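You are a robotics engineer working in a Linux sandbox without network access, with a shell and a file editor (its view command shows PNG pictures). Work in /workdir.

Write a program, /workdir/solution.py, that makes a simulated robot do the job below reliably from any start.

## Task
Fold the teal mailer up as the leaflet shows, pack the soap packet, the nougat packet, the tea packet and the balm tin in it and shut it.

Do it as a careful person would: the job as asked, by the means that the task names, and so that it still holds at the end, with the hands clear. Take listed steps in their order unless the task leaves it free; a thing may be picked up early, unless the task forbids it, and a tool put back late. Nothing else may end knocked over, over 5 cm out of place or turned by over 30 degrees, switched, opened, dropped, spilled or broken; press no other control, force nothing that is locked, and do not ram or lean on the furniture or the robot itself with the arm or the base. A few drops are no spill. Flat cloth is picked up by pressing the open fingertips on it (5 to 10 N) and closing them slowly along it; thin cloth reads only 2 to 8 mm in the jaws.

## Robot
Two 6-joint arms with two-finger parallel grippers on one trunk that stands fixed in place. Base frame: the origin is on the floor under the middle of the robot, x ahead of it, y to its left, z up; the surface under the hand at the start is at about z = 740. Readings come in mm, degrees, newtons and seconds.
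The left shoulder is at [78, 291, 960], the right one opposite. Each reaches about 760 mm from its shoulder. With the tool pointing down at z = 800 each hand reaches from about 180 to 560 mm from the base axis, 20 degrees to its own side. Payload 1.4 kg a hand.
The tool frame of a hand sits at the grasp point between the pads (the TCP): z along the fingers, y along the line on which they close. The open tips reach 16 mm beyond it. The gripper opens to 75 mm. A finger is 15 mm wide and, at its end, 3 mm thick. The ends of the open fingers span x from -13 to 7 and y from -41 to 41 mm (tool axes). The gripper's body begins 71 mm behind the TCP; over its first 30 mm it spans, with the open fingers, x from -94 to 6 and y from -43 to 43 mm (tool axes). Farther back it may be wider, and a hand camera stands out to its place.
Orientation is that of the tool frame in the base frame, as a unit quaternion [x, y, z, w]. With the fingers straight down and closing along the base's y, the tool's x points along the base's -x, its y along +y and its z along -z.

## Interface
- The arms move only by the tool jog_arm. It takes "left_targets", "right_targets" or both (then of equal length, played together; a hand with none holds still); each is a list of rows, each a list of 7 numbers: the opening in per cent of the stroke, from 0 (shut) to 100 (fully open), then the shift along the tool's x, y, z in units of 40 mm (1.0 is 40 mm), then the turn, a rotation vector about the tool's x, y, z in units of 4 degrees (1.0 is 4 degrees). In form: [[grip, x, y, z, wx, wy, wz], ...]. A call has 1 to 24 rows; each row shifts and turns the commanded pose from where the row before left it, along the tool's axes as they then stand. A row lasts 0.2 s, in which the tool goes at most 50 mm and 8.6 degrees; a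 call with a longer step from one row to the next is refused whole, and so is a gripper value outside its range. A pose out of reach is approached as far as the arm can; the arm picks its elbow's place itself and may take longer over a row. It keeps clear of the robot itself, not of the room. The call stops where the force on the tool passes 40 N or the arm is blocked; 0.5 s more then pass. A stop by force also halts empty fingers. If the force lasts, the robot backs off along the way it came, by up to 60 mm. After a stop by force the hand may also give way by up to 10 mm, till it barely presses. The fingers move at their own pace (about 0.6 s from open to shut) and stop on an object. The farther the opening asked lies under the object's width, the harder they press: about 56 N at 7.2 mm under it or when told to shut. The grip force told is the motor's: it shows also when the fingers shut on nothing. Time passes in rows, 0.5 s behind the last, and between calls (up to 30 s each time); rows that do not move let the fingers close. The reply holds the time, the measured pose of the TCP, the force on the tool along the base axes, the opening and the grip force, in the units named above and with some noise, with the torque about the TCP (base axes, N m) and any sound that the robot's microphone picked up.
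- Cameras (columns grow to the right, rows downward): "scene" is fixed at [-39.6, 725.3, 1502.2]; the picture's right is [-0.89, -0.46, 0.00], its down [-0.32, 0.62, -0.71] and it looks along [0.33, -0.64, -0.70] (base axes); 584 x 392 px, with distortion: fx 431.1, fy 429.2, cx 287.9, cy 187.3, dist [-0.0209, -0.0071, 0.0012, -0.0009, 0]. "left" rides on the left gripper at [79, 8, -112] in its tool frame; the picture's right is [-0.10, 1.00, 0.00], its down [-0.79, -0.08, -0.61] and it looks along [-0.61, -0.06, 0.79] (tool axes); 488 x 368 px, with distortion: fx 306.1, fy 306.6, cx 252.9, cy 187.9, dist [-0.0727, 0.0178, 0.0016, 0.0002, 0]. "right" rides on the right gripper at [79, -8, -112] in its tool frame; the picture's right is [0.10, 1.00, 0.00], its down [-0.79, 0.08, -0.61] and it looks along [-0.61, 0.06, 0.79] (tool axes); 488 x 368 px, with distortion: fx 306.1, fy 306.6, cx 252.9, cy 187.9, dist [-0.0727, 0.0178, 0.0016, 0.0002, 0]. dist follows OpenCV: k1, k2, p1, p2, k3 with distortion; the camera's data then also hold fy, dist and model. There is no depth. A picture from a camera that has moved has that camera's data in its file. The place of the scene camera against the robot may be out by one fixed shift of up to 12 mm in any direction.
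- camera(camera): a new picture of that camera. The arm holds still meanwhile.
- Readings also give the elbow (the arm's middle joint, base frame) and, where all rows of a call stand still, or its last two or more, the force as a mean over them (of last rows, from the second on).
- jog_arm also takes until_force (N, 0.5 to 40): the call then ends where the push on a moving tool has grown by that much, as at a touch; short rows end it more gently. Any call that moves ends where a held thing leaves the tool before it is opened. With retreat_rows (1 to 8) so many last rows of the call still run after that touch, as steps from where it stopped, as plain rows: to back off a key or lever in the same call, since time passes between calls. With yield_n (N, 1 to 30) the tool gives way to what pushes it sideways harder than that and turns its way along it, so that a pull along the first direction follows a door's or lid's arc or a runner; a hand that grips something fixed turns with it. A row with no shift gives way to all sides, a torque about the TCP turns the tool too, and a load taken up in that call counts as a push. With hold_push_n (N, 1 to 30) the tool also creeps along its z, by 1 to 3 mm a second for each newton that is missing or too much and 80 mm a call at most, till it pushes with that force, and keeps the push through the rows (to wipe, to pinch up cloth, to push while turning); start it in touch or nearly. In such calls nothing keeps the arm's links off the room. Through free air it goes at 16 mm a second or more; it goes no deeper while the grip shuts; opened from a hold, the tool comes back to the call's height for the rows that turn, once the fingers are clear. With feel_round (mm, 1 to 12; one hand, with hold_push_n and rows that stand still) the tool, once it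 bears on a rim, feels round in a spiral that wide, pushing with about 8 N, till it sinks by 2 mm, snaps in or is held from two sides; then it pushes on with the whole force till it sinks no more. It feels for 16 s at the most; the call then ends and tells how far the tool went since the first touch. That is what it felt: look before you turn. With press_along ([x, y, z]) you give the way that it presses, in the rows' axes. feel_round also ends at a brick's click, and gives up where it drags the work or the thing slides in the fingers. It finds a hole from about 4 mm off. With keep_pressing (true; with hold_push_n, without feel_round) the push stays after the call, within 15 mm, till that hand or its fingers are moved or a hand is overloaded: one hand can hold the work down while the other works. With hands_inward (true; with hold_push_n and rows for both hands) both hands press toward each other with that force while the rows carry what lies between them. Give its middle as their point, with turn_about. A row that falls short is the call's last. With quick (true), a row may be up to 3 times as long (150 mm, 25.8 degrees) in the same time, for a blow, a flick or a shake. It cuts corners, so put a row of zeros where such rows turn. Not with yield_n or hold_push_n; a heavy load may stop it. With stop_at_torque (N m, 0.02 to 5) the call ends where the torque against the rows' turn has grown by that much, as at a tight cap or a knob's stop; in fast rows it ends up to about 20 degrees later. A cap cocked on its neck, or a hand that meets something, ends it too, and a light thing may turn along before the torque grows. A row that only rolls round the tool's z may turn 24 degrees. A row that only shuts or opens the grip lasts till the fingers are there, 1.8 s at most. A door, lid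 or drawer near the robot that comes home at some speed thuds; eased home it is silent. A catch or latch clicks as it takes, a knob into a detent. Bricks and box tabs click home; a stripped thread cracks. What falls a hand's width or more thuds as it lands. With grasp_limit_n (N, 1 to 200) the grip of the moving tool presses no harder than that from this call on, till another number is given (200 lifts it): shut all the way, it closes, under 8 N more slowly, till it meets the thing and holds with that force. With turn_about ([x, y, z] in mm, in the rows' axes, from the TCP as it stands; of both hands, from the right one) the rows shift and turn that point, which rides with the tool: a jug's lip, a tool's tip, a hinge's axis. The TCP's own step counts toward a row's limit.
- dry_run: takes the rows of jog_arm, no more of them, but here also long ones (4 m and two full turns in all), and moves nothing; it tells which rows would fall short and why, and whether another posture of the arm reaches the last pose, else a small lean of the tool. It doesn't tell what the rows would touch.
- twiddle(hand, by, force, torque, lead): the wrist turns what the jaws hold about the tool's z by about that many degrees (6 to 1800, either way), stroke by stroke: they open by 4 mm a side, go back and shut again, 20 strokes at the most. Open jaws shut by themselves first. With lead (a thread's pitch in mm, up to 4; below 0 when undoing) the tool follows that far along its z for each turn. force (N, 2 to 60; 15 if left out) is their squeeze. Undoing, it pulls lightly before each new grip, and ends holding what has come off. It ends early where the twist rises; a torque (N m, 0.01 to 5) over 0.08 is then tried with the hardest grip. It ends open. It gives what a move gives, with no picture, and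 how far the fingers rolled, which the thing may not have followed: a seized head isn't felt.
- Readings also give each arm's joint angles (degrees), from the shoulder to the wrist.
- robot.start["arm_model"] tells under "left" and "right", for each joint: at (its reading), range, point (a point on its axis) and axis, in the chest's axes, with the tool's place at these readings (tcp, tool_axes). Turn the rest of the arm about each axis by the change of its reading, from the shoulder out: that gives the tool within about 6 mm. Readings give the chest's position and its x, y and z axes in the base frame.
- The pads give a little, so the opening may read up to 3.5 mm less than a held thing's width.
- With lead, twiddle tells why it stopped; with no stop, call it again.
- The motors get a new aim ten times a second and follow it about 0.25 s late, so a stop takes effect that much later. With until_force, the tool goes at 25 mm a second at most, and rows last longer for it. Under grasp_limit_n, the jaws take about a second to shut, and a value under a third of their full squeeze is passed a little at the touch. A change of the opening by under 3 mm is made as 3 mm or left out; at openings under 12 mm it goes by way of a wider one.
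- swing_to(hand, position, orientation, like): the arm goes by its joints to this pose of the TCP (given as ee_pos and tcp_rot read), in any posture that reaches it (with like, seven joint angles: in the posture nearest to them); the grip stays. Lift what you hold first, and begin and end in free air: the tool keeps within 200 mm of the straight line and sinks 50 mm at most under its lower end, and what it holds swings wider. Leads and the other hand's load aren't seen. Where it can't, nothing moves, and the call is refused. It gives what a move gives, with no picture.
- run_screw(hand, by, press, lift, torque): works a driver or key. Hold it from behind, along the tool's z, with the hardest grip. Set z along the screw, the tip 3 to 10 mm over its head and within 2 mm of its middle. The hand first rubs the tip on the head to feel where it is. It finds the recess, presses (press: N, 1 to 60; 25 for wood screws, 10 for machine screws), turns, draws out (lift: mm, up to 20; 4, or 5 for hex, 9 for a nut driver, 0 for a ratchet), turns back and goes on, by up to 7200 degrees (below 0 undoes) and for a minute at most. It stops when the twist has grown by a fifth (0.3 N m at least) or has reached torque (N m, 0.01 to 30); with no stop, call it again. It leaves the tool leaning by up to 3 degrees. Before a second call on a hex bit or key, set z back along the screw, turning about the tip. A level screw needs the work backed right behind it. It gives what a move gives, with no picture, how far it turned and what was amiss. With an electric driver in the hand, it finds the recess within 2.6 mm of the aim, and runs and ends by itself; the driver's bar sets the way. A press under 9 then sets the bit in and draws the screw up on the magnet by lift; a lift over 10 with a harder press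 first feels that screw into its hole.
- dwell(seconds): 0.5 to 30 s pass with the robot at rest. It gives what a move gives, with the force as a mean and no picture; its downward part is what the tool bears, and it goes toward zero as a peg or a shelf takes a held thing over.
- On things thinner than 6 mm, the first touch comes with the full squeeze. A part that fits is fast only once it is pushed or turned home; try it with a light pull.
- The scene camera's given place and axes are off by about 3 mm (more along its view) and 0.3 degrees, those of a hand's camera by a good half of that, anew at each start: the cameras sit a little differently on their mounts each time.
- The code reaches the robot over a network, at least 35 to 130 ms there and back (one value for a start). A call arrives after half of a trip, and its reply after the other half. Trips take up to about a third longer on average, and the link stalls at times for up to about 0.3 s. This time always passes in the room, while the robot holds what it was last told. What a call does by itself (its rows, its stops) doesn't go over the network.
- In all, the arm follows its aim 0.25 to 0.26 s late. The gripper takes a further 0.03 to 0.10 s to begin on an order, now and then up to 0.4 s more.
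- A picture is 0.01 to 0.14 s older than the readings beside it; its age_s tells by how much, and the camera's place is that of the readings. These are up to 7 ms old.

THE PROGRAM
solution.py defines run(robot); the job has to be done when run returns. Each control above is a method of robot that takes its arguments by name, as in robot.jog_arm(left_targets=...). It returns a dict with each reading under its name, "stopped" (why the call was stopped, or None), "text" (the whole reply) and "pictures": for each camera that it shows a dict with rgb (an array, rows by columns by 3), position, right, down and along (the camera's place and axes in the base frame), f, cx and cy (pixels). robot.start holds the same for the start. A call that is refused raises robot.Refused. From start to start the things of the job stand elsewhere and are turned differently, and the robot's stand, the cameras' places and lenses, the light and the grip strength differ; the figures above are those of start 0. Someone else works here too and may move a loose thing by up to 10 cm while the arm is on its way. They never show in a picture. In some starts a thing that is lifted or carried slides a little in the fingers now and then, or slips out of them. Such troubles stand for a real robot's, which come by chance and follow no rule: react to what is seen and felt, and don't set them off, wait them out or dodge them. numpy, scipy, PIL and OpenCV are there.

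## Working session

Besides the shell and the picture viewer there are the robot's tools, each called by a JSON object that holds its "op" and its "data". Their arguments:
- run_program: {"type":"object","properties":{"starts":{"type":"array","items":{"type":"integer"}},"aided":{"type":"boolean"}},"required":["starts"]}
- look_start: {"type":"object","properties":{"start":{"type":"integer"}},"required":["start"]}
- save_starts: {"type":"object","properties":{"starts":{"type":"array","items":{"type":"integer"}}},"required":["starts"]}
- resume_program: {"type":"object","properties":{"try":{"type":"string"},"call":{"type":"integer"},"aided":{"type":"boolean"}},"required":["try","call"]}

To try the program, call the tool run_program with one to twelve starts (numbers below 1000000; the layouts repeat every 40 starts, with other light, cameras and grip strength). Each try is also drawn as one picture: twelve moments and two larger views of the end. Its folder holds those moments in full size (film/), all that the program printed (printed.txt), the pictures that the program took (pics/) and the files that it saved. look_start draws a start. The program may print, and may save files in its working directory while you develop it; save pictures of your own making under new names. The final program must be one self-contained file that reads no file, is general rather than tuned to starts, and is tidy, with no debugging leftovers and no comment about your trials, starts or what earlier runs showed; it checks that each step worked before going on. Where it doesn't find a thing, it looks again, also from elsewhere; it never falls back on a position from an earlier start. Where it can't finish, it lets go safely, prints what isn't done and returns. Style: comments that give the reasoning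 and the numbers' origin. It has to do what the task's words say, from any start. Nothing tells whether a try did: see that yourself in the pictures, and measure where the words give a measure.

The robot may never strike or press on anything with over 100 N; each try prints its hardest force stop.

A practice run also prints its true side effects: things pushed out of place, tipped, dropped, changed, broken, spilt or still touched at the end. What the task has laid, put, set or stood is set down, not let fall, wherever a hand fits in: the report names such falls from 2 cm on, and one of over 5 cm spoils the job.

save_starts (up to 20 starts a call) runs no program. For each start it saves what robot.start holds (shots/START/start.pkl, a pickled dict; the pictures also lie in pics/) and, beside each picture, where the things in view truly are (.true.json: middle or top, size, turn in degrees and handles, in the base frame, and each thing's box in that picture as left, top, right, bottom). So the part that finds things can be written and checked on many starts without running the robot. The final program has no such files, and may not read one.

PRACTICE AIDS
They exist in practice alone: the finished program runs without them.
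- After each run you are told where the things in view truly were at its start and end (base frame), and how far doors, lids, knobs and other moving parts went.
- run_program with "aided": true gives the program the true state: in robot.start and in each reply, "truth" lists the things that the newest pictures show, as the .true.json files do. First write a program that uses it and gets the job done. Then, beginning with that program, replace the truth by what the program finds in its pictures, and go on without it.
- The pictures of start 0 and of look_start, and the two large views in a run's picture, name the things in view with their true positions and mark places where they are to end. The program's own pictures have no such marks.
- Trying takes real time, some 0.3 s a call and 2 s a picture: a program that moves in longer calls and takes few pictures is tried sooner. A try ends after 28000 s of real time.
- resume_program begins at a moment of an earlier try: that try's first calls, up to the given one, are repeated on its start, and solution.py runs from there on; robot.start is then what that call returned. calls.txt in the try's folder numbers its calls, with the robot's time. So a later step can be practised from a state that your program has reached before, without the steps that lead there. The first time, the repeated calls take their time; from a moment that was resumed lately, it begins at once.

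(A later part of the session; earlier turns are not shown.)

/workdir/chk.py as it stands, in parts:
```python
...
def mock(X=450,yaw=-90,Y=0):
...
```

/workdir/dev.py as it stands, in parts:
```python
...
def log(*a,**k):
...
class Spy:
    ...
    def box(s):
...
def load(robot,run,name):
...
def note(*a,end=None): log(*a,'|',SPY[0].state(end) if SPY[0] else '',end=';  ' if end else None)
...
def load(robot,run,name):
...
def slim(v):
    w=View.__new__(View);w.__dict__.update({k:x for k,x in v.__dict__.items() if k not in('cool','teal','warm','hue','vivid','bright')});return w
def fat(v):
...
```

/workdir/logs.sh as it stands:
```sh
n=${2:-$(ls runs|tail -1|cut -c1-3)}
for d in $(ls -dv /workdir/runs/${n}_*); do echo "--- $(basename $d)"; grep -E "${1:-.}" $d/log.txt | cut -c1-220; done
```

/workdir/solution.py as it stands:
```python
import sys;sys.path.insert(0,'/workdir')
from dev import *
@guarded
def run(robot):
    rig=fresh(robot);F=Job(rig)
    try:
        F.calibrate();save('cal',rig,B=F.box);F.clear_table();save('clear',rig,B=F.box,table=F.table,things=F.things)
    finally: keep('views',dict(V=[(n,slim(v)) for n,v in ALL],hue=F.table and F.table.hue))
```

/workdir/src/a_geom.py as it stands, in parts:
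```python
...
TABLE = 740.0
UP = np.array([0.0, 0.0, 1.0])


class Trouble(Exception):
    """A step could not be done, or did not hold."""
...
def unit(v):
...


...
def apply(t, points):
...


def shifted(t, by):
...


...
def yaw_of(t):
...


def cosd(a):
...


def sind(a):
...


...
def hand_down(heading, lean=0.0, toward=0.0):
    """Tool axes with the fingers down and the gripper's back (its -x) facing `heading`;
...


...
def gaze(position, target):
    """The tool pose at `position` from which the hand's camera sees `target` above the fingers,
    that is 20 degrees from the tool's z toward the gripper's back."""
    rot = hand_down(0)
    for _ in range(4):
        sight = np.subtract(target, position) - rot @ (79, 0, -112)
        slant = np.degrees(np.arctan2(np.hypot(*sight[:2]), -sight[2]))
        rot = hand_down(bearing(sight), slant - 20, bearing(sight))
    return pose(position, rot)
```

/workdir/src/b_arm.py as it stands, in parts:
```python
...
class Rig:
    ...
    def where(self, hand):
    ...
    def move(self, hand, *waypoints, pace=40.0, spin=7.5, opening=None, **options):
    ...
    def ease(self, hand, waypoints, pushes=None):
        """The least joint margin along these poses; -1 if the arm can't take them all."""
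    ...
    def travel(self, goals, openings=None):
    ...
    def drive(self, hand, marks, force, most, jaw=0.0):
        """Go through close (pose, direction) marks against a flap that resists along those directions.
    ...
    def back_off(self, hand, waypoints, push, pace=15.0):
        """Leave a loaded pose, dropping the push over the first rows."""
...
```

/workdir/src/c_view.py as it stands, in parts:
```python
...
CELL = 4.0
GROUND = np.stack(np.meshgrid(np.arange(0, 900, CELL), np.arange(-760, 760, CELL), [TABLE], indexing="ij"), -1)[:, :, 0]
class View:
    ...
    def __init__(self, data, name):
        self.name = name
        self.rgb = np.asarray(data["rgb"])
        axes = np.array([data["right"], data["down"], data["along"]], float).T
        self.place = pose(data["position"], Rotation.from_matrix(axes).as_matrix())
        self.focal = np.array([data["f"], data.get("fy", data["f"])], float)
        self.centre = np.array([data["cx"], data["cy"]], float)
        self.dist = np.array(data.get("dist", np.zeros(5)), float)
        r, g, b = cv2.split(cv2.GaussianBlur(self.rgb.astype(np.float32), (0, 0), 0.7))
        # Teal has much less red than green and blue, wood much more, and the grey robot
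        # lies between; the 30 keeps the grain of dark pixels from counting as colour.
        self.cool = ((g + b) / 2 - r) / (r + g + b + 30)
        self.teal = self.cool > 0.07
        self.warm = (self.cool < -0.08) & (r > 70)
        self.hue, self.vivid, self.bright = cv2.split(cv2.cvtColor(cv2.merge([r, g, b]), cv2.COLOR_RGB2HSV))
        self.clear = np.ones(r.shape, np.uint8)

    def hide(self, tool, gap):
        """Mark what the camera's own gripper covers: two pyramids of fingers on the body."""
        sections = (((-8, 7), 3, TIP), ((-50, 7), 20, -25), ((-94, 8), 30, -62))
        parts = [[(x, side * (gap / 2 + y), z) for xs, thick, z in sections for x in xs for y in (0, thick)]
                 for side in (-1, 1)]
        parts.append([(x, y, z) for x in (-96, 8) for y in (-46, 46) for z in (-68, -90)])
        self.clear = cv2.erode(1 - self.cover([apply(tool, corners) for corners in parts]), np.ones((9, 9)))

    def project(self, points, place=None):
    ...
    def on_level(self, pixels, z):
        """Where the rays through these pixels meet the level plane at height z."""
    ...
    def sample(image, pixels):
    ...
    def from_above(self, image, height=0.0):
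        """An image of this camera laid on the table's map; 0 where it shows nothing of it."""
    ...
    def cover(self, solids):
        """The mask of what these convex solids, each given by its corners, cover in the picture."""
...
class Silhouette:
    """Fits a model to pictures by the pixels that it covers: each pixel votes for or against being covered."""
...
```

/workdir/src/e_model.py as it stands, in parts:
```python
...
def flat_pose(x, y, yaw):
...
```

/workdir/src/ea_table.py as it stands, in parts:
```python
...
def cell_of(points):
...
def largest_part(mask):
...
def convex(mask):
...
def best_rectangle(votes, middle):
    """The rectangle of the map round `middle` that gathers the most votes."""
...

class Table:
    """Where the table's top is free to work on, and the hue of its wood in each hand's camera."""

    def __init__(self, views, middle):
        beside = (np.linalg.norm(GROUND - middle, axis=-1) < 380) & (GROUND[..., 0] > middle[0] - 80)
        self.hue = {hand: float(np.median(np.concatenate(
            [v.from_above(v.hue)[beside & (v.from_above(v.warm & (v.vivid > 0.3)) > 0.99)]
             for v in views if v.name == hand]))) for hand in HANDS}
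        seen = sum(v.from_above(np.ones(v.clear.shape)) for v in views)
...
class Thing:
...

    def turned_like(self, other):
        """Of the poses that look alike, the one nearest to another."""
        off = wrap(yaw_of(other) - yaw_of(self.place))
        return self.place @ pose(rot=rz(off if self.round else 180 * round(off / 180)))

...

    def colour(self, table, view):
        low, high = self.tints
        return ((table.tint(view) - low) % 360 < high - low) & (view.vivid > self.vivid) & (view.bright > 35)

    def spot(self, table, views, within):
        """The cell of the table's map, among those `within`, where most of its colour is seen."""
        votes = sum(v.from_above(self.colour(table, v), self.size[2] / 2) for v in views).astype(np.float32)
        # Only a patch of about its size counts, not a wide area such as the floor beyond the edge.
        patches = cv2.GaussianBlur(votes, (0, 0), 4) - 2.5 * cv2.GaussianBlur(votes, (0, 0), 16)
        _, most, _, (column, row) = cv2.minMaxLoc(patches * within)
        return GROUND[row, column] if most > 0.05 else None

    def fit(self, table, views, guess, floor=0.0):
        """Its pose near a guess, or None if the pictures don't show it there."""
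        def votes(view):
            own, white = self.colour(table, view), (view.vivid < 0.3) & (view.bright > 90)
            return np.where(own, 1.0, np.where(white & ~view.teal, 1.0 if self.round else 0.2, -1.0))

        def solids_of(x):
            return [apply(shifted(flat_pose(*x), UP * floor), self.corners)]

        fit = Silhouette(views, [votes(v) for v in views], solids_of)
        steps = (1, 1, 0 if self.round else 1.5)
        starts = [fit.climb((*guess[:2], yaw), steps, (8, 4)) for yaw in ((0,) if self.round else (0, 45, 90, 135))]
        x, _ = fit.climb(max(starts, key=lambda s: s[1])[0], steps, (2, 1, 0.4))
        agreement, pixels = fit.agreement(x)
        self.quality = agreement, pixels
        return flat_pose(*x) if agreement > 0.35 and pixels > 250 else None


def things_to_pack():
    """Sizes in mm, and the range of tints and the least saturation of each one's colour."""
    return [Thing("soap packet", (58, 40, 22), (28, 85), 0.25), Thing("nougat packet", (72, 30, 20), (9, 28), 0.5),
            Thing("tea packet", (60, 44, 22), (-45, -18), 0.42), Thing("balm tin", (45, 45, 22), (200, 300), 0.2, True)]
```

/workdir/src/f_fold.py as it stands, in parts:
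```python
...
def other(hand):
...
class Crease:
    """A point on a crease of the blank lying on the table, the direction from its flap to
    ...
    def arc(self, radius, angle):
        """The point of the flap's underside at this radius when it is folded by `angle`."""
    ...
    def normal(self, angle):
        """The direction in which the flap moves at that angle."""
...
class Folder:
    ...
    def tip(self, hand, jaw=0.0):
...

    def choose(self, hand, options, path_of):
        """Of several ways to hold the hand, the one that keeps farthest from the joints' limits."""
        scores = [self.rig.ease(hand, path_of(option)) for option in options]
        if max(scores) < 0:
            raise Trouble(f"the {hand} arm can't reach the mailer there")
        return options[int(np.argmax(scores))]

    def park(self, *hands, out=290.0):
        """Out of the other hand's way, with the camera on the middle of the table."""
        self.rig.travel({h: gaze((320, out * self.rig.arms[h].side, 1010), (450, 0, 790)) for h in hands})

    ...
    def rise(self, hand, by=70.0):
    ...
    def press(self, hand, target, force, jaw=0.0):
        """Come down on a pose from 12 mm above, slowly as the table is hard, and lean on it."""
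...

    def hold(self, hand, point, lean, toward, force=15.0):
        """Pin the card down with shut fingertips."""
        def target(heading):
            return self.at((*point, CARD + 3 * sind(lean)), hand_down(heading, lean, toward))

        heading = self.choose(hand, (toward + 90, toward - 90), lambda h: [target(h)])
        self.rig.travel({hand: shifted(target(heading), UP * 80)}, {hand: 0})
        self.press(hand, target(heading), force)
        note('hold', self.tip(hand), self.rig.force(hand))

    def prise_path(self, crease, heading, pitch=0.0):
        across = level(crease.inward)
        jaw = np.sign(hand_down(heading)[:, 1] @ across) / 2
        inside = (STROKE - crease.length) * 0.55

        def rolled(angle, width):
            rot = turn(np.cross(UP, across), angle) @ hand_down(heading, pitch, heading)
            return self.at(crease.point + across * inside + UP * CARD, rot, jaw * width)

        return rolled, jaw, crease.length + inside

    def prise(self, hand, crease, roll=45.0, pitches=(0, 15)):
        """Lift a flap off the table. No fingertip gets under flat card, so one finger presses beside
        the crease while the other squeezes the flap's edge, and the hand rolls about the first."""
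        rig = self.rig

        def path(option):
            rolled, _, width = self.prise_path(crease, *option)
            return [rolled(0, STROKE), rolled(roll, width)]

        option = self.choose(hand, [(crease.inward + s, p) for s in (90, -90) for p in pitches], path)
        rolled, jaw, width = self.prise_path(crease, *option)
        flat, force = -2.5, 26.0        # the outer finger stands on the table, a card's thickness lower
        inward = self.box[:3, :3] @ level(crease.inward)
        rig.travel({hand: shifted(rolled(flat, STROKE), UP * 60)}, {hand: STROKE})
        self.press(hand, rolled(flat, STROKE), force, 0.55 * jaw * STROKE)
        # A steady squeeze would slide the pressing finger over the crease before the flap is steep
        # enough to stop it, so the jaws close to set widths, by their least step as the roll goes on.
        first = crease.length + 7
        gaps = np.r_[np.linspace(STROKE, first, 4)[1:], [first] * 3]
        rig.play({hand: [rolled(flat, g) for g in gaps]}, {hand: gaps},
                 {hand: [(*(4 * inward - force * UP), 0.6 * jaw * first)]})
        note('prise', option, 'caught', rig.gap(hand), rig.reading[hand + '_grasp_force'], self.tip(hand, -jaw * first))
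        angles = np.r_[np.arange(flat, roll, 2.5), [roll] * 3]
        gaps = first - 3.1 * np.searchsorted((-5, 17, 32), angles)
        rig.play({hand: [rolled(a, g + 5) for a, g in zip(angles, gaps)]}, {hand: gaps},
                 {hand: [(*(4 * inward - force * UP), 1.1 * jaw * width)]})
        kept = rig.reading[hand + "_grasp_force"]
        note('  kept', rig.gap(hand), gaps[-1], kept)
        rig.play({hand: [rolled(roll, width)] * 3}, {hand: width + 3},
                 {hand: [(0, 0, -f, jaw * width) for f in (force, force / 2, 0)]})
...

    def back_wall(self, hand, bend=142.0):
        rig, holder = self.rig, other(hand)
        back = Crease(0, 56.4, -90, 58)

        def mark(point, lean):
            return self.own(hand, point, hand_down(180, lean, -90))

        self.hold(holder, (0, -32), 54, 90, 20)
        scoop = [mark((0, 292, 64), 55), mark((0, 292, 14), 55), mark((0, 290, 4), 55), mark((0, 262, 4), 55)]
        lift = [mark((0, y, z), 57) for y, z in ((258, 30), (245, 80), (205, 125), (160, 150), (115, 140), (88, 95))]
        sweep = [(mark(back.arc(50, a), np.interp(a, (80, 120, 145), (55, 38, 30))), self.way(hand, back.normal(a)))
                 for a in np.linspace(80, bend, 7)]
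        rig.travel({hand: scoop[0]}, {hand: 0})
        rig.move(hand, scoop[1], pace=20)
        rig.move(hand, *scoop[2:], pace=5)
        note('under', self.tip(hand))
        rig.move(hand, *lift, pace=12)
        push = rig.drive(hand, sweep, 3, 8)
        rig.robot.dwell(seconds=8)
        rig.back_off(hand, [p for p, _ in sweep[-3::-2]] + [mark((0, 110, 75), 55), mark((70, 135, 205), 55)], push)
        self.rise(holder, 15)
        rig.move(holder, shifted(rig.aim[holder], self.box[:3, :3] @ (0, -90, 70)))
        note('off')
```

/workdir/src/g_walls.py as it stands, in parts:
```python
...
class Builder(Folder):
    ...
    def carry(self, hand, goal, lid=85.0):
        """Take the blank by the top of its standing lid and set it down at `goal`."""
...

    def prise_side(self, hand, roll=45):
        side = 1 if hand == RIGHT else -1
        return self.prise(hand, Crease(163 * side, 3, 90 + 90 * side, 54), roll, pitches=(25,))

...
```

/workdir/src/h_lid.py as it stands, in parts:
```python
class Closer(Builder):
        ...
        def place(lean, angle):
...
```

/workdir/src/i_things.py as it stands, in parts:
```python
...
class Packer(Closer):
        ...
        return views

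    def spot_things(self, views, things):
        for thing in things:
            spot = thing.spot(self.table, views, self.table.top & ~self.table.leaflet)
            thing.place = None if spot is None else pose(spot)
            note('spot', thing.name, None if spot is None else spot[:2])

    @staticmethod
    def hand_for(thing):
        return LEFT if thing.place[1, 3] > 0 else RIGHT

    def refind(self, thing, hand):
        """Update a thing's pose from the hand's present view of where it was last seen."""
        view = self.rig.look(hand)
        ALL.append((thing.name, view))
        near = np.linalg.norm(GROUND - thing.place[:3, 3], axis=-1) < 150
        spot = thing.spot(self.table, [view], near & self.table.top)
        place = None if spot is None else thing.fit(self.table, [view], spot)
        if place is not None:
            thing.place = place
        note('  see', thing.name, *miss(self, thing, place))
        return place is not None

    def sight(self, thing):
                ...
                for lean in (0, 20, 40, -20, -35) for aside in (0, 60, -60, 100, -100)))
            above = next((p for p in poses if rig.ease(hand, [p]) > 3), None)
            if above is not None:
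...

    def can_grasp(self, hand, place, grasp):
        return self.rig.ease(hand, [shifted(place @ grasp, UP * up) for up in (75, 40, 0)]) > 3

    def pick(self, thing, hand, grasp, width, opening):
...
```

View /workdir/v/a.png

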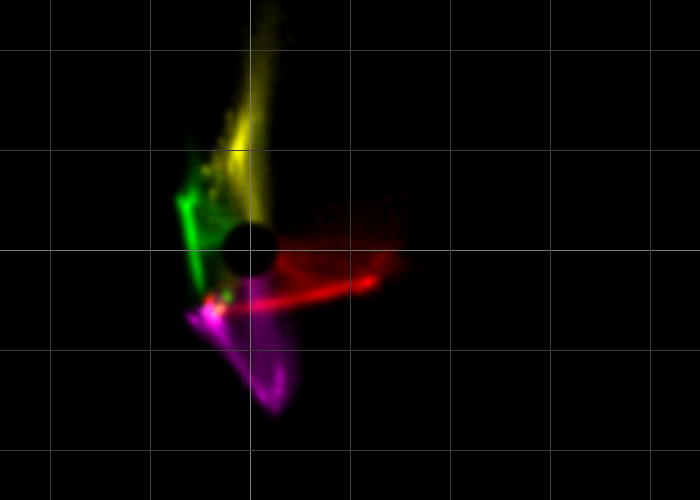

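```bash
cd /workdir; python3 - <<'E'
p='src/c_view.py';s=open(p).read()
s=s.replace('''        self.hue, self.vivid, self.bright = cv2.split(cv2.cvtColor(cv2.merge([r, g, b]), cv2.COLOR_RGB2HSV))
''','''        # Log ratios of red and blue to green don't change with brightness, and a cast only shifts them.
        self.chroma, self.bright = np.log(np.dstack([r + 4, b + 4]) / (g + 4)[..., None]), np.maximum(r, g)
''')
open(p,'w').write(s)
p='src/ea_table.py';s=open(p).read()
a=s.index('class Table:');b=s.index('    def turned_like')
s=s[:a]+'''WHITE = np.array([-0.22, 0.32])     # the tint of paper and of white print


class Table:
    """Where the table's top is free to work on, and the colour of its wood in each hand's camera."""

    def __init__(self, views, middle):
        beside = (np.linalg.norm(GROUND - middle, axis=-1) < 380) & (GROUND[..., 0] > middle[0] - 80)
        self.chroma = {hand: np.median(np.concatenate(
            [v.sample(v.chroma, v.project(GROUND))[beside & (v.from_above(v.warm) > 0.99)]
             for v in views if v.name == hand]), 0) for hand in HANDS}
        seen = sum(v.from_above(np.ones(v.clear.shape)) for v in views)

        def mostly(test, share):
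            return sum(v.from_above(test(v)) for v in views) > np.maximum(0.5, share * seen)

        wood = mostly(lambda v: (np.linalg.norm(self.tint(v), axis=-1) < 0.12) & (v.bright > 40), 0.4)
        paper = mostly(lambda v: (np.linalg.norm(self.tint(v) - WHITE, axis=-1) < 0.15) & (v.bright > 130), 0.3)
        unknown = mostly(lambda v: v.teal, 0) | (seen < 0.5)
        self.top = best_rectangle(np.where(wood, 1.0, np.where(unknown, -0.05, -0.6)), middle)
        paper &= self.top & ~wood & (GROUND[..., 0] > middle[0]) & (np.abs(GROUND[..., 1] - middle[1]) < 450)
        paper = cv2.morphologyEx(paper.astype(np.uint8), cv2.MORPH_OPEN, np.ones((2, 2)))
        self.leaflet = convex(largest_part(cv2.dilate(paper, np.ones((9, 9)))) & (paper > 0))
        self.to_edge = CELL * cv2.distanceTransform(np.pad(self.top, 1).astype(np.uint8), cv2.DIST_L2, 5)[1:-1, 1:-1]
        self.to_leaflet = CELL * cv2.distanceTransform((~self.leaflet).astype(np.uint8), cv2.DIST_L2, 5)
        self.near = GROUND[..., 0][self.top].min()
        self.far = GROUND[..., 0][self.leaflet].min(initial=GROUND[..., 0][self.top].max())

    def tint(self, view):
        """Colours as they differ from the wood's, which takes out a camera's cast."""
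        return view.chroma - self.chroma[view.name]


class Thing:
    """One of the things to pack: an upright prism of one colour with print on it."""

    def __init__(self, name, size, tint, round_=False):
        self.name, self.size, self.tint, self.round = name, size, np.array(tint), round_
        half = np.array(size[:2]) / 2
        angles = np.arange(0, 360, 22.5)
        outline = half * (np.c_[cosd(angles), sind(angles)] if round_ else [(1, 1), (-1, 1), (-1, -1), (1, -1)])
        self.corners = np.array([(x, y, z) for x, y in outline for z in (0, size[2])])
        self.place = None

'''+s[b:]
a=s.index('    def colour(self');b=s.index('    def spot(self')
s=s[:a]+'''    def colour(self, table, view):
        """Pixels that are at least half way from the wood's colour to its own."""
        tint, way = table.tint(view), unit(self.tint)
        along, across = tint @ way, np.abs(tint @ (way[1], -way[0]))
        return (along > 0.5 * np.linalg.norm(self.tint)) & (across < 0.03 + 0.35 * along) & (view.bright > 25)

    def printed(self, table, view):
        """Pixels between its own colour and white."""
        tint, span = table.tint(view) - self.tint, WHITE - self.tint
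        share = np.clip(tint @ span / (span @ span), 0, 1)
        return (np.linalg.norm(tint - share[..., None] * span, axis=-1) < 0.1) & (view.bright > 60)

'''+s[b:]
a=s.index('        def votes(view):');b=s.index('        def solids_of(x):')
s=s[:a]+s[b:]
s=s.replace('''        fit = Silhouette(views, [votes(v) for v in views], solids_of)''','''        votes = [np.where(self.colour(table, v), 1.0, np.where(self.printed(table, v), 0.7, -1.0)) for v in views]
        fit = Silhouette(views, votes, solids_of)''')
a=s.index('def things_to_pack')
s=s[:a]+'''def things_to_pack():
    """Sizes in mm, and tints: olive, yellow, red and purple."""
    return [Thing("soap packet", (58, 40, 22), (-0.31, -0.2)), Thing("nougat packet", (72, 30, 20), (-0.04, -0.55)),
            Thing("tea packet", (60, 44, 22), (0.58, 0.12)), Thing("balm tin", (45, 45, 22), (0.12, 0.68), True)]
'''
open(p,'w').write(s)
E
sed -i "s/'hue','vivid','bright')/'hue','vivid','bright','chroma')/" dev.py; sed -i 's/T.hue,//; s/V=\[fat(v) for v in d\[.V.\]\[:8\]\]/V=[fat(v) for v in d["V"][:8]]/' t11.py; sed -i 's/F.table.hue/F.table.chroma/' solution.py; mkdir -p v/sv; for s in 0 7 13 14; do cp runs/078_start$s/views.pkl v/sv/a_start$s.pkl; done; for s in 1 10; do cp runs/081_start$s/survey.pkl v/sv/b_start$s.pkl; done;  python3 t11.py 'v/sv/*' | sed 's/array//g'
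```

```text
a_start0.pkl 116.0 548.0 t 0.6 [([336., 388.]), ([340., 476.]), ([ 280., -212.]), ([ 316., -388.])]
a_start13.pk 232.0 644.0 t 0.4 [([368., 292.]), ([488., 216.]), ([ 460., -356.]), ([ 616., -400.])]
a_start14.pk 316.0 796.0 t 0.4 [([464., 356.]), ([588., 328.]), ([ 508., -364.]), ([ 392., -312.])]
a_start7.pkl 208.0 664.0 t 0.5 [([476., 460.]), ([560., 364.]), ([ 404., -244.]), ([ 284., -112.])]
b_start1.pkl 288.0 728.0 t 0.4 [([664., 156.]), ([488., 164.]), ([ 368., -480.]), ([ 504., -436.])]
b_start10.pk 176.0 584.0 t 0.4 [([192., 116.]), ([276., 204.]), ([ 244., -532.]), ([ 464., -448.])]
```

View /workdir/v/a.png

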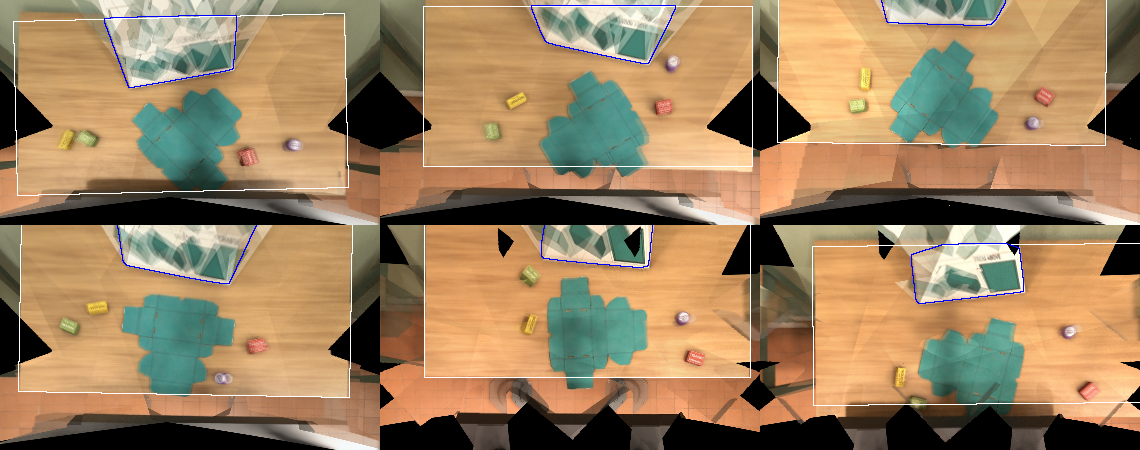

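```bash
cd /workdir; python3 - <<'E'
p='src/ea_table.py';s=open(p).read()
s=s.replace('''        self.near = GROUND''','''        # The robot's shadow may hide the near edge, so things are sought a little beyond the top.
        self.about = (cv2.dilate(self.top.astype(np.uint8), np.ones((21, 5))) > 0) & ~self.leaflet
        self.near = GROUND''')
open(p,'w').write(s)
p='src/i_things.py';s=open(p).read()
s=s.replace('self.table.top & ~self.table.leaflet','self.table.about').replace('near & self.table.top','near & self.table.about')
s=s.replace('''if rig.ease(hand, [p]) > 3), None)''','''if self.is_free(hand, [p])), None)''')
s=s.replace('''        return self.rig.ease(hand, [shifted(place @ grasp, UP * up) for up in (75, 40, 0)]) > 3
''','''        return self.is_free(hand, [shifted(place @ grasp, UP * up) for up in (75, 40, 0)])
''')
s=s.replace('''    @staticmethod
    def hand_for''','''    def is_free(self, hand, poses):
        """Whether the hand can take these poses, and stays clear of the leaflet in them."""
        return (all(self.table.to_leaflet[cell_of(apply(p, HULL))].min() > 12 for p in poses)
                and self.rig.ease(hand, poses) > 3)

    @staticmethod
    def hand_for''')
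open(p,'w').write(s)
E
```

```text
(no output)
```

{"op": "run_program", "data": {"starts": [10,1], "aided": true}}

```text
start 10: the program ran to its end; ended at 181 s after 105 calls; force stops 0; side effects: none; picture: runs/082_start10/film.png
truly, at the start (base frame, mm): teal mailer middle [303.0, -163.0, 741.0], turned -14.0 degrees; soap packet middle [193.0, 130.0, 751.0], turned 75.0 degrees; teal mailer inside top [304.0, -159.0, 743.0], turned -14.0 degrees; nougat packet middle [292.0, 197.0, 750.0], turned 173.0 degrees; tea packet middle [235.0, -547.0, 751.0], turned -50.0 degrees; balm tin middle [463.0, -475.0, 751.0], turned 91.0 degrees; teal mailer back wall middle [324.0, -80.0, 741.0], turned to -0.0 degrees (shut 90.0, open 0.0); teal mailer left back ear middle [207.0, -52.0, 741.0], turned to 0.0 degrees (shut 90.0, open 0.0); teal mailer left lid wing middle [240.0, 29.0, 741.0], turned to 0.0 degrees (shut 90.0, open 0.0); teal mailer lid middle [344.0, 2.0, 741.0], turned to -0.0 degrees (shut 90.0, open 0.0); teal mailer left outer wall middle [180.0, -132.0, 741.0], turned to -0.0 degrees (shut 90.0, open 0.0); teal mailer tuck flap middle [364.0, 80.0, 741.0], turned to -0.0 degrees (shut 90.0, open 0.0); teal mailer right lid wing middle [450.0, -24.0, 741.0], turned to 0.0 degrees (shut 90.0, open 0.0); teal mailer right back ear middle [440.0, -110.0, 741.0], turned to 0.0 degrees (shut 90.0, open 0.0); teal mailer left front ear middle [166.0, -215.0, 741.0], turned to -0.0 degrees (shut 90.0, open 0.0); teal mailer front wall middle [282.0, -245.0, 741.0], turned to 0.0 degrees (shut 90.0, open 0.0)
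truly, at the end (base frame, mm): teal mailer middle [303.0, -163.0, 741.0], turned -14.0 degrees; soap packet middle [193.0, 130.0, 751.0], turned 75.0 degrees; teal mailer inside top [304.0, -159.0, 743.0], turned -14.0 degrees; nougat packet middle [382.0, 465.0, 750.0], turned -152.0 degrees; tea packet middle [235.0, -547.0, 751.0], turned -50.0 degrees; balm tin middle [463.0, -475.0, 751.0], turned 91.0 degrees; teal mailer left lid wing middle [240.0, 29.0, 741.0], turned to 0.0 degrees (shut 90.0, open 0.0); teal mailer tuck flap middle [364.0, 80.0, 741.0], turned to -0.0 degrees (shut 90.0, open 0.0); teal mailer left back ear middle [207.0, -52.0, 741.0], turned to 0.0 degrees (shut 90.0, open 0.0); teal mailer front wall middle [282.0, -245.0, 741.0], turned to 0.0 degrees (shut 90.0, open 0.0); teal mailer right front ear middle [399.0, -273.0, 741.0], turned to -0.0 degrees (shut 90.0, open 0.0); teal mailer lid middle [344.0, 2.0, 741.0], turned to -0.0 degrees (shut 90.0, open 0.0); teal mailer right outer wall middle [427.0, -194.0, 741.0], turned to -0.0 degrees (shut 90.0, open 0.0); teal mailer right wall top middle [458.0, -202.0, 741.0], turned to 0.0 degrees (shut 90.0, open 0.0); teal mailer left front ear middle [166.0, -215.0, 741.0], turned to -0.0 degrees (shut 90.0, open 0.0); teal mailer right inner wall middle [489.0, -209.0, 741.0], turned to 0.0 degrees (shut 90.0, open 0.0)
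truly, parts that move: teal mailer back wall turns from 90 (shut) to 0 (open) degrees: -0 at the start, -0 to -0 on the way, -0 at the end; teal mailer left back ear turns from 90 (shut) to 0 (open) degrees: 0 at the start, 0 to 0 on the way, 0 at the end; teal mailer left lid wing turns from 90 (shut) to 0 (open) degrees: 0 at the start, 0 to 0 on the way, 0 at the end; teal mailer lid turns from 90 (shut) to 0 (open) degrees: -0 at the start, -0 to -0 on the way, -0 at the end; teal mailer left outer wall turns from 90 (shut) to 0 (open) degrees: -0 at the start, -0 to -0 on the way, -0 at the end; teal mailer tuck flap turns from 90 (shut) to 0 (open) degrees: -0 at the start, -0 to -0 on the way, -0 at the end; teal mailer right lid wing turns from 90 (shut) to 0 (open) degrees: 0 at the start, 0 to 0 on the way, 0 at the end; teal mailer right back ear turns from 90 (shut) to 0 (open) degrees: 0 at the start, 0 to 0 on the way, 0 at the end

start 1: the program ran to its end; ended at 247 s after 167 calls; force stops 0; side effects: none; picture: runs/082_start1/film.png
truly, at the start (base frame, mm): teal mailer middle [455.0, -31.0, 741.0], turned -176.0 degrees; soap packet middle [672.0, 163.0, 751.0], turned 48.0 degrees; teal mailer inside top [455.0, -35.0, 743.0], turned -176.0 degrees; nougat packet middle [485.0, 163.0, 750.0], turned 162.0 degrees; tea packet middle [357.0, -493.0, 751.0], turned -107.0 degrees; balm tin middle [510.0, -445.0, 751.0], turned -77.0 degrees; teal mailer right lid wing middle [358.0, -207.0, 741.0], turned to 0.0 degrees (shut 90.0, open 0.0); teal mailer right back ear middle [341.0, -122.0, 741.0], turned to 0.0 degrees (shut 90.0, open 0.0); teal mailer lid middle [466.0, -200.0, 741.0], turned to -0.0 degrees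 (shut 90.0, open 0.0); teal mailer tuck flap middle [470.0, -280.0, 741.0], turned to -0.0 degrees (shut 90.0, open 0.0); teal mailer back wall middle [460.0, -116.0, 741.0], turned to -0.0 degrees (shut 90.0, open 0.0); teal mailer right outer wall middle [328.0, -39.0, 741.0], turned to -0.0 degrees (shut 90.0, open 0.0); teal mailer right wall top middle [296.0, -41.0, 741.0], turned to -0.0 degrees (shut 90.0, open 0.0); teal mailer right inner wall middle [264.0, -42.0, 741.0], turned to -0.0 degrees (shut 90.0, open 0.0); teal mailer left lid wing middle [574.0, -194.0, 741.0], turned to 0.0 degrees (shut 90.0, open 0.0); teal mailer right front ear middle [330.0, 46.0, 741.0], turned to -0.0 degrees (shut 90.0, open 0.0)
truly, at the end (base frame, mm): teal mailer middle [455.0, -31.0, 741.0], turned -176.0 degrees; soap packet middle [479.0, 475.0, 751.0], turned 112.0 degrees; teal mailer inside top [455.0, -35.0, 743.0], turned -176.0 degrees; nougat packet middle [362.0, 471.0, 750.0], turned -151.0 degrees; tea packet middle [357.0, -493.0, 751.0], turned -107.0 degrees; balm tin middle [510.0, -445.0, 751.0], turned -77.0 degrees; teal mailer right lid wing middle [358.0, -207.0, 741.0], turned to 0.0 degrees (shut 90.0, open 0.0); teal mailer tuck flap middle [470.0, -280.0, 741.0], turned to -0.0 degrees (shut 90.0, open 0.0); teal mailer right back ear middle [341.0, -122.0, 741.0], turned to 0.0 degrees (shut 90.0, open 0.0); teal mailer lid middle [466.0, -200.0, 741.0], turned to -0.0 degrees (shut 90.0, open 0.0); teal mailer back wall middle [460.0, -116.0, 741.0], turned to -0.0 degrees (shut 90.0, open 0.0); teal mailer right wall top middle [296.0, -41.0, 741.0], turned to -0.0 degrees (shut 90.0, open 0.0); teal mailer right outer wall middle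 [328.0, -39.0, 741.0], turned to -0.0 degrees (shut 90.0, open 0.0); teal mailer right inner wall middle [264.0, -42.0, 741.0], turned to -0.0 degrees (shut 90.0, open 0.0); teal mailer right front ear middle [330.0, 46.0, 741.0], turned to -0.0 degrees (shut 90.0, open 0.0); teal mailer left lid wing middle [574.0, -194.0, 741.0], turned to 0.0 degrees (shut 90.0, open 0.0)
truly, parts that move: teal mailer right lid wing turns from 90 (shut) to 0 (open) degrees: 0 at the start, 0 to 0 on the way, 0 at the end; teal mailer right back ear turns from 90 (shut) to 0 (open) degrees: 0 at the start, 0 to 0 on the way, 0 at the end; teal mailer lid turns from 90 (shut) to 0 (open) degrees: -0 at the start, -0 to -0 on the way, -0 at the end; teal mailer tuck flap turns from 90 (shut) to 0 (open) degrees: -0 at the start, -0 to -0 on the way, -0 at the end; teal mailer back wall turns from 90 (shut) to 0 (open) degrees: -0 at the start, -0 to -0 on the way, -0 at the end; teal mailer right outer wall turns from 90 (shut) to 0 (open) degrees: -0 at the start, -0 to -0 on the way, -0 at the end; teal mailer right wall top turns from 90 (shut) to 0 (open) degrees: -0 at the start, -0 to -0 on the way, -0 at the end; teal mailer right inner wall turns from 90 (shut) to 0 (open) degrees: -0 at the start, -0 to -0 on the way, -0 at the end
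```

```bash
cd /workdir; sh logs.sh | sed 's/ packet//; s/| #[0-9]* *$//'
```

```text
--- 082_start1
blank [456. -36.] -177 0.88 | #0 x=455 y=-31 yaw=-176
calibrated [6, 6] 0.77 [462.  -33.6] -177.1 
== checkpoint cal at call 39
spot soap [664. 156.] 
spot nougat [484. 164.] 
spot tea [ 368. -480.] 
spot balm tin [ 504. -436.] 
  see tea [ 363. -498.] err [ 6.  -5.4] -1 [  79 4963] 
  see balm tin None [   6 3032] 
spot balm tin [ 504. -436.] 
  see balm tin [ 517. -449.] err [ 6.6 -4. ] 0 [  57 3008] 
  see nougat [495. 159.] err [10.4 -3.8] -1 [  78 3612] 
aside nougat 0 0 15 0 to [375. 470.] 
  see nougat [494. 160.] err [ 9.2 -2.6] -1 [  57 6129] 
  grip 30 29.3 8.1 [-1.5  0.4 -2.4] 
  see nougat None [  -4 3880] 
spot nougat [376. 464.] 
  see nougat [375. 473.] err [12.6  2.2] 0 [  68 3805] 
  see soap [672. 158.] err [ 0.  -5.4] 0 [ 89 595] 
aside soap 270 0 42 0 to [480. 470.] 
  see soap [675. 166.] err [3. 3.] -2 [  77 6420] 
  grip 58 58.0 6.8 [0.8 0.5 0.3] 
  see soap [491. 473.] err [12.  -1.6] 0 [  80 4207] 
== checkpoint clear at call 167
wall 174
--- 082_start10
blank [ 304. -168.] -15 0.76 | #0 x=303 y=-163 yaw=-14
calibrated [6, 6] 0.76 [ 303.1 -161.7] -13.4 
== checkpoint cal at call 39
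spot soap [192. 116.] 
spot nougat [276. 204.] 
spot tea [ 244. -532.] 
spot balm tin [ 464. -448.] 
  see tea [ 235. -546.] err [0.4 0.6] 1 [  77 4876] 
  see balm tin [ 464. -473.] err [1.4 2. ] 0 [  73 3013] 
  see nougat [290. 198.] err [-1.6  1. ] 1 [  95 3776] 
aside nougat 0 0 0 0 to [375. 470.] 
  see nougat [291. 199.] err [-1.4  2. ] 0 [  96 5249] 
  grip 30 29.2 7.0 [ 0.3 -0.3 -1.3] 
  see nougat [375. 472.] err [-7.   6.6] 0 [  80 3914] 
  see soap [130. 114.] err [-63. -16.] 64 [  70 5252] 
TROUBLE the soap is out of reach 
  see soap [164. 180.] err [-28.6  50. ] -80 [  55 3639] 
TROUBLE the soap is out of reach 
   #103 left hand out of reach, approached as far as the arm can: row 12 (row 12: the arm would meet the robot's body; short by 7.0 mm and 1.0 degrees)
^^^^^^^^^^^^^^^^^^^^^^^
  File "/workdir/src/i_things.py", line 204, in persist
    if done():
       ~~~~^^
  File "/workdir/src/i_things.py", line 195, in cleared
    self.sight(thing)
    ~~~~~~~~~~^^^^^^^
  File "/workdir/src/i_things.py", line 81, in sight
    rig.travel({hand: above}, {hand: STROKE})
    ~~~~~~~~~~^^^^^^^^^^^^^^^^^^^^^^^^^^^^^^^
  File "/workdir/src/b_arm.py", line 249, in travel
    raise Trouble("an arm was stopped on its way")
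dev.Trouble: an arm was stopped on its way
wall 142
```

```bash
cd /workdir; cat > t13.py <<'E'
from dev import *
import sys
class T(Table):
    def __init__(s,c): s.chroma=c
ims=[]
for a in sys.argv[1:]:
    r,i=a.split(':');d=pickle.load(open(f'runs/{r}/views.pkl','rb'));n,v=d['V'][int(i)];v=fat(v);t=T(d['hue']);th=[x for x in things_to_pack() if x.name==n][0]
    m=np.dstack([v.clear*40,th.colour(t,v)*255,th.printed(t,v)*255]).astype(np.uint8)
    ims.append(cv2.resize(np.vstack([v.rgb[...,::-1],m]),None,fx=.6,fy=.6))
cv2.imwrite('v/a.png',np.hstack(ims))
E
python3 t13.py 082_start1:1 082_start1:5 082_start10:5 082_start10:6
```

```text
(no output)
```

View /workdir/v/a.png

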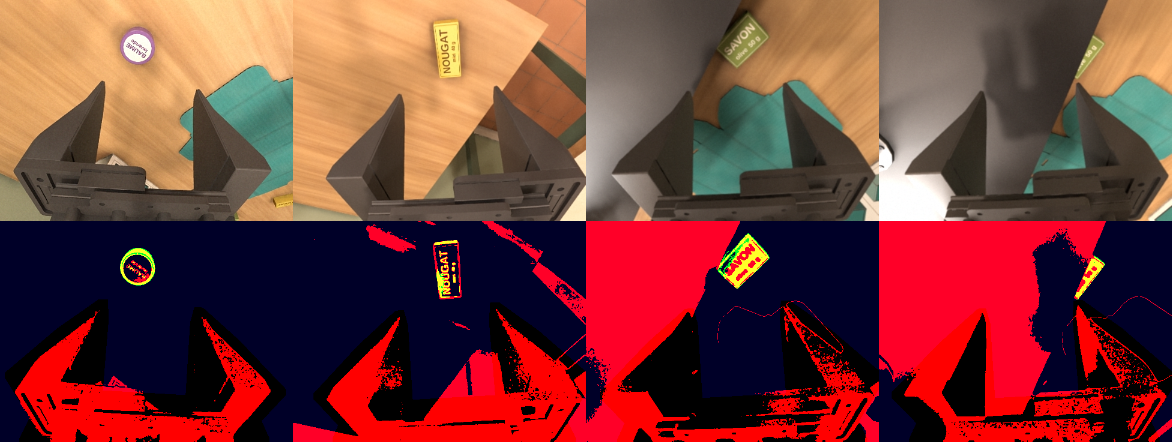

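```bash
cd /workdir; python3 - <<'E'
p='src/ea_table.py';s=open(p).read()
a=s.index('    def printed(self');b=s.index('    def spot(self')
s=s[:a]+'''    def silhouette(self, table, view, near):
        """The hull of its colour about a place; print and glare inside it don't matter."""
        ring = [near + 62 * np.array([cosd(a), sind(a), 0]) + UP * z for a in range(0, 360, 30) for z in (0, 25)]
        own = self.colour(table, view) & (view.cover([np.array(ring)]) & view.clear > 0)
        own = cv2.morphologyEx(own.astype(np.uint8), cv2.MORPH_OPEN, np.ones((2, 2)), anchor=(0, 0))
        own = np.roll(own, (1, 1), (0, 1))
        return convex(largest_part(cv2.dilate(own, np.ones((15, 15)))) & (own > 0))

'''+s[b:]
s=s.replace('''        votes = [np.where(self.colour(table, v), 1.0, np.where(self.printed(table, v), 0.7, -1.0)) for v in views]
''','''        votes = [self.silhouette(table, v, guess) * 2.0 - 1 for v in views]
''').replace('agreement > 0.35 and pixels > 250','agreement > 0.5 and pixels > 250')
open(p,'w').write(s)
p='src/c_view.py';s=open(p).read()
s=s.replace('''        self.clear = cv2.erode(1 - self.cover([apply(tool, corners) for corners in parts]), np.ones((9, 9)))
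''','''        self.clear = cv2.erode(1 - self.cover([apply(tool, corners) for corners in parts]), np.ones((9, 9)))
''')
open(p,'w').write(s)
p='src/i_things.py';s=open(p).read()
s=s.replace('''        """Whether the hand can take these poses, and stays clear of the leaflet in them."""
        return (all(self.table.to_leaflet[cell_of(apply(p, HULL))].min() > 12 for p in poses)
''','''        """Whether the hand can take these poses, clear of the leaflet and with its camera ahead of the plate."""
        return (all(self.table.to_leaflet[cell_of(apply(p, HULL))].min() > 12 for p in poses)
                and all(apply(p, CAMERA)[0] > PLATE_FRONT + 10 for p in poses)
''')
open(p,'w').write(s)
p='src/a_geom.py';s=open(p).read()
s=s.replace('rot @ (79, 0, -112)','rot @ CAMERA').replace('UP = np.array([0.0, 0.0, 1.0])\n','UP = np.array([0.0, 0.0, 1.0])\nCAMERA = np.array([79.0, 0.0, -112.0])      # a hand camera\'s place in the tool frame\n')
open(p,'w').write(s)
E
cat > t15.py <<'E'
from dev import *
import sys
class T(Table):
    def __init__(s,c): s.chroma=c
for r in sys.argv[1:]:
    d=pickle.load(open(f'runs/{r}/views.pkl','rb'));t=T(d['hue']);L=[l for l in open(f'runs/{r}/log.txt') if ' see ' in l]
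    for (n,v),l in zip(d['V'],L):
        v=fat(v);th=[x for x in things_to_pack() if x.name==n][0]
        c=v.on_level([[250,80]],750)[0]
        s=th.spot(t,[v],np.linalg.norm(GROUND-c,axis=-1)<150);p=None if s is None else th.fit(t,[v],s)
        print(l[6:].split('|')[0],'->',None if p is None else (p[:2,3],round(yaw_of(p))),np.round(getattr(th,'quality',0),2)*[100,1])
E
python3 t15.py 082_start1 082_start10 | sed 's/array//'; python3 - <<'E'
from dev import *
d=pickle.load(open('runs/082_start10/views.pkl','rb'))
for i,px in((5,[(252,3),(196,135)]),(6,[(378,3),(308,180)])):
    v=d['V'][i][1];print(v.place[:3,3],[v.on_level(px,z)[:,0] for z in(800,850,880,900)])
E
```

```text
tea packet [ 363. -498.] err [ 6.  -5.4] -1 [  79 4963]  -> (([ 362.6, -498. ]), 72) [  88. 4968.]
balm tin None [   6 3032]  -> (([ 516., -449.]), 0) [  93. 3032.]
balm tin [ 517. -449.] err [ 6.6 -4. ] 0 [  57 3008]  -> (([ 516.6, -449. ]), 0) [  93. 3008.]
nougat packet [495. 159.] err [10.4 -3.8] -1 [  78 3612]  -> (([495.6, 160.4]), -18) [  90. 3620.]
nougat packet [494. 160.] err [ 9.2 -2.6] -1 [  57 6129]  -> (([494.8, 161. ]), -18) [  93. 6123.]
nougat packet None [  -4 3880]  -> (([376., 470.]), 25) [  72. 3852.]
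nougat packet [375. 473.] err [12.6  2.2] 0 [  68 3805]  -> (([374.4, 473.4]), 27) [  81. 3805.]
soap packet [672. 158.] err [ 0.  -5.4] 0 [ 89 595]  -> (([671.6, 159. ]), 43) [ 70. 558.]
soap packet [675. 166.] err [3. 3.] -2 [  77 6420]  -> (([674., 165.]), 46) [  85. 6446.]
soap packet [491. 473.] err [12.  -1.6] 0 [  80 4207]  -> (([491., 473.]), 112) [  90. 4210.]
tea packet [ 235. -546.] err [0.4 0.6] 1 [  77 4876]  -> (([ 236.4, -545. ]), 134) [  83. 4873.]
balm tin [ 464. -473.] err [1.4 2. ] 0 [  73 3013]  -> (([ 464.4, -473. ]), 0) [  92. 3013.]
nougat packet [290. 198.] err [-1.6  1. ] 1 [  95 3776]  -> (([290.4, 198.6]), -6) [  96. 3742.]
nougat packet [291. 199.] err [-1.4  2. ] 0 [  96 5249]  -> (([290.4, 199. ]), -6) [  97. 5251.]
nougat packet [375. 472.] err [-7.   6.6] 0 [  80 3914]  -> (([374.6, 471. ]), 28) [  94. 3926.]
soap packet [130. 114.] err [-63. -16.] 64 [  70 5252]  -> (([191.6, 128. ]), 75) [  86. 4730.]
soap packet [164. 180.] err [-28.6  50. ] -80 [  55 3639]  -> None [0. 0.]
[152.5 185.7 993.7] [array([161.3, 168.2]), array([159. , 164.1]), array([157.6, 161.7]), array([156.7, 160.1])]
[109.1 192.4 994.7] [array([180.7, 187. ]), array([162.3, 166.9]), array([151.3, 154.9]), array([143.9, 146.9])]
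```

```bash
cd /workdir; python3 - <<'E'
p='src/f_fold.py';s=open(p).read()
a=s.index('    def choose(self');b=s.index('    def park(')
s=s[:a]+'''    def choose(self, hand, options, path_of, pushes=None):
        """The first of several ways to hold the hand that keeps well off the joints' limits, else the best."""
        scores = [min(self.rig.ease(hand, path_of(option), pushes), 12) for option in options]
        if max(scores) < 0:
            raise Trouble(f"the {hand} arm can't reach the mailer there")
        return options[int(np.argmax(scores))]

'''+s[b:]
a=s.index('    def hold(self');b=s.index('    def prise_path(')
s=s[:a]+s[b:]
s=s.replace('''    def prise(self, hand, crease, roll=45.0, pitches=(0, 15)):''','''    def prise(self, hand, creases, pitches, roll=45.0):''')
s=s.replace('''            rolled, _, width = self.prise_path(crease, *option)
            return [rolled(0, STROKE), rolled(roll, width)]

        option = self.choose(hand, [(crease.inward + s, p) for s in (90, -90) for p in pitches], path)
        rolled, jaw, width = self.prise_path(crease, *option)
        flat, force = -2.5, 26.0        # the outer finger stands on the table, a card's thickness lower
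''','''            rolled, _, width = self.prise_path(*option)
            return [rolled(0, STROKE), rolled(roll, width), shifted(rolled(roll * 0.8, width), UP * 25)]

        flat, force = -2.5, 26.0        # the outer finger stands on the table, a card's thickness lower
        options = [(c, c.inward + s, p) for p in pitches for c in creases for s in (90, -90)]
        option = self.choose(hand, options, path, [-force * UP] * 2 + [0 * UP])
        crease, (rolled, jaw, width) = option[0], self.prise_path(*option)
''').replace("note('prise', option,","note('prise', option[0].point[:2], option[1:],")
a=s.index('    def back_wall(')
s=s[:a]+'''    def back_wall(self, hand, bend=142.0):
        """Scoop up the lid by the prised tuck and bend the back wall far over, while the other hand pins
        the floor. Both work on one line along the blank, or they would turn it."""
        rig, holder = self.rig, other(hand)
        back = Crease(0, 56.4, -90, 58)

        def mark(y, z, lean, x, swing):
            return self.own(hand, (x, y, z), rz(swing) @ hand_down(180, lean, -90))

        def pinned(x, swing):
            return self.own(hand, (x, -32, CARD + 2.5), rz(swing) @ hand_down(180, 54, 90))

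        scoop = [(292, 64, 55), (292, 14, 55), (290, 4, 55), (262, 4, 55)]
        lift = [(y, z, 57) for y, z in ((258, 30), (245, 80), (205, 125), (160, 150), (115, 140), (88, 95))]
        angles = np.linspace(80, bend, 7)
        sweep = [(*back.arc(50, a)[1:], np.interp(a, (80, 120, 145), (55, 38, 30))) for a in angles]
        swings = (0, 10, -10, 20, -20, 30, -30)
        x = float(np.clip((395 - self.box[0, 3]) / self.way(hand, (1, 0, 0))[0], -45, 45))
        swing = self.choose(hand, swings, lambda s: [mark(*key, x, s) for key in scoop + lift + sweep])
        pin = pinned(x, self.choose(holder, swings, lambda s: [pinned(x, s)] * 2, [0 * UP, -20 * UP]))
        scoop, lift, sweep = ([mark(*key, x, swing) for key in keys] for keys in (scoop, lift, sweep))
        note('back', round(x), swing)
        rig.travel({holder: shifted(pin, UP * 80), hand: scoop[0]}, {holder: 0, hand: 0})
        self.press(holder, pin, 20)
        rig.move(hand, scoop[1], pace=20)
        rig.move(hand, *scoop[2:], pace=5)
        note('under', self.tip(hand))
        rig.move(hand, *lift, pace=12)
        push = rig.drive(hand, [(p, self.way(hand, back.normal(a))) for p, a in zip(sweep, angles)], 3, 8)
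        rig.robot.dwell(seconds=8)
        rig.back_off(hand, sweep[-3::-2] + [mark(110, 75, 55, x, swing), mark(135, 205, 55, x + 40, swing)], push)
        self.rise(holder, 15)
        rig.move(holder, shifted(rig.aim[holder], self.box[:3, :3] @ (0, -90, 70)))
        note('off')

    def prise_front(self, hand):
        return self.prise(hand, [Crease(x, -56.4, 90, 58.2) for x in (45, -45, 70, -70)], (0, 15, -15))

    def prise_tuck(self, hand):
        return self.prise(hand, [Crease(x, 224.3, -90, 51.5) for x in (0, 25, -25, 48, -48)], (0, 15, -15))
'''
open(p,'w').write(s)
p='src/g_walls.py';s=open(p).read()
s=s.replace('''    def prise_side(self, hand, roll=45):''','''    def prise_side(self, hand):''').replace('''self.prise(hand, Crease(163 * side, 3, 90 + 90 * side, 54), roll, pitches=(25,))''','''self.prise(hand, [Crease(163 * side, 3, 90 + 90 * side, 54)], (25,))''')
open(p,'w').write(s)
E
git -C /workdir status >/dev/null 2>&1 || (git init -q . 2>/dev/null && printf 'runs\nshots\npics\nv\nstart0\n__pycache__\n*.pkl\n' > .gitignore && git add -A >/dev/null && git -c user.name=a -c user.email=a@b commit -qm c1); grep -n "def run" -A14 runs/034*/solution.py | head -30; grep -n "def run" -A14 runs/036*/solution.py | head -20
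cat > t12.py <<'E'
from chk import *
import sys
for X in(320,360,400,440):
  for Y in(-120,-70,-20):
    o=[]
    for yaw in(-15,0,15):
        r=''
        for nm,f in(('F',lambda F:F.prise_front(RIGHT)),('T',lambda F:F.prise_tuck(LEFT)),('B',lambda F:F.back_wall(LEFT)),('C',lambda F:F.carry(LEFT,flat_pose(425,0,-90)))):
            F=mock(X,yaw,Y);F.rig.drive=lambda h,m,*a:(F.rig.move(h,*[x[0] for x in m]),np.zeros(3))[1];F.park(*HANDS)
            try:f(F);r+=nm
            except Trouble: r+='-'
        o.append(r)
    print(X,Y,o)
E
time python3 t12.py
```

```text
4:def run(robot):
5-    rig,d=load(robot,'025','cal');spy=rig.robot;F=Builder(rig);F.box=d['B']
6-    F.prise(RIGHT,Crease(30,-56.4,90,58.2));F.park(RIGHT)
7-    F.prise(LEFT,Crease(0,224.3,-90,51.5),35);cheat(F);save('prised',rig,B=F.box)
8-    F.back_wall(LEFT);F.park(RIGHT);cheat(F);save('back',rig,B=F.box)
9-    F.carry(LEFT,pose([425,0,740],rz(-90)),85);F.nudge(LEFT,35);note('nudged');cheat(F);save('turned',rig,B=F.box)
10-    F.pin(RIGHT);F.front_wall(LEFT)
11-    F.stand_by(LEFT,rolled_hand(52,0,160),0);cheat(F);save('front',rig,B=F.box)
12-    F.pin(RIGHT);F.ear(LEFT,1);F.ear(LEFT,-1);F.stand_by(LEFT,hand_down(150,20,150),0);cheat(F);shot(rig,LEFT);save('ears',rig,B=F.box)
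4:def run(robot):
5-    rig,d=load(robot,'034','prised');spy=rig.robot;F=Builder(rig);F.box=d['B']
6-    F.back_wall(LEFT);F.park(RIGHT);cheat(F);save('back',rig,B=F.box)
7-    assert spy.angles()['B']>70
8-    F.carry(LEFT,pose([425,0,740],rz(-90)),85);F.stand_by(LEFT,hand_down(180),50);cheat(F);save('turned',rig,B=F.box)
9-    F.pin(RIGHT);F.front_wall(LEFT)
10-    F.stand_by(LEFT,rolled_hand(52,0,160),0);cheat(F);save('front',rig,B=F.box)
11-    F.ear(LEFT,1);F.ear(LEFT,-1);F.stand_by(LEFT,hand_down(150,20,150),0);cheat(F);shot(rig,LEFT);save('ears',rig,B=F.box)
320 -120 ['FTBC', 'FTBC', 'F-BC']
320 -70 ['FTBC', 'FTBC', 'FTBC']
320 -20 ['-TBC', 'FTBC', 'FTBC']
360 -120 ['FTBC', 'FTBC', 'F-BC']
360 -70 ['FTBC', 'FTBC', 'FTBC']
360 -20 ['-TBC', 'FTBC', 'FTBC']
400 -120 ['FTBC', 'FTBC', 'F-BC']
400 -70 ['-TBC', 'FTBC', 'FTBC']
400 -20 ['-TBC', 'FTBC', 'FTBC']
440 -120 ['FTBC', 'FTBC', 'F--C']
440 -70 ['FTBC', 'FTBC', 'FTBC']
440 -20 ['-TBC', 'FTBC', 'FTBC']
real	1m12.775s
user	1m12.403s
sys	0m0.087s
```

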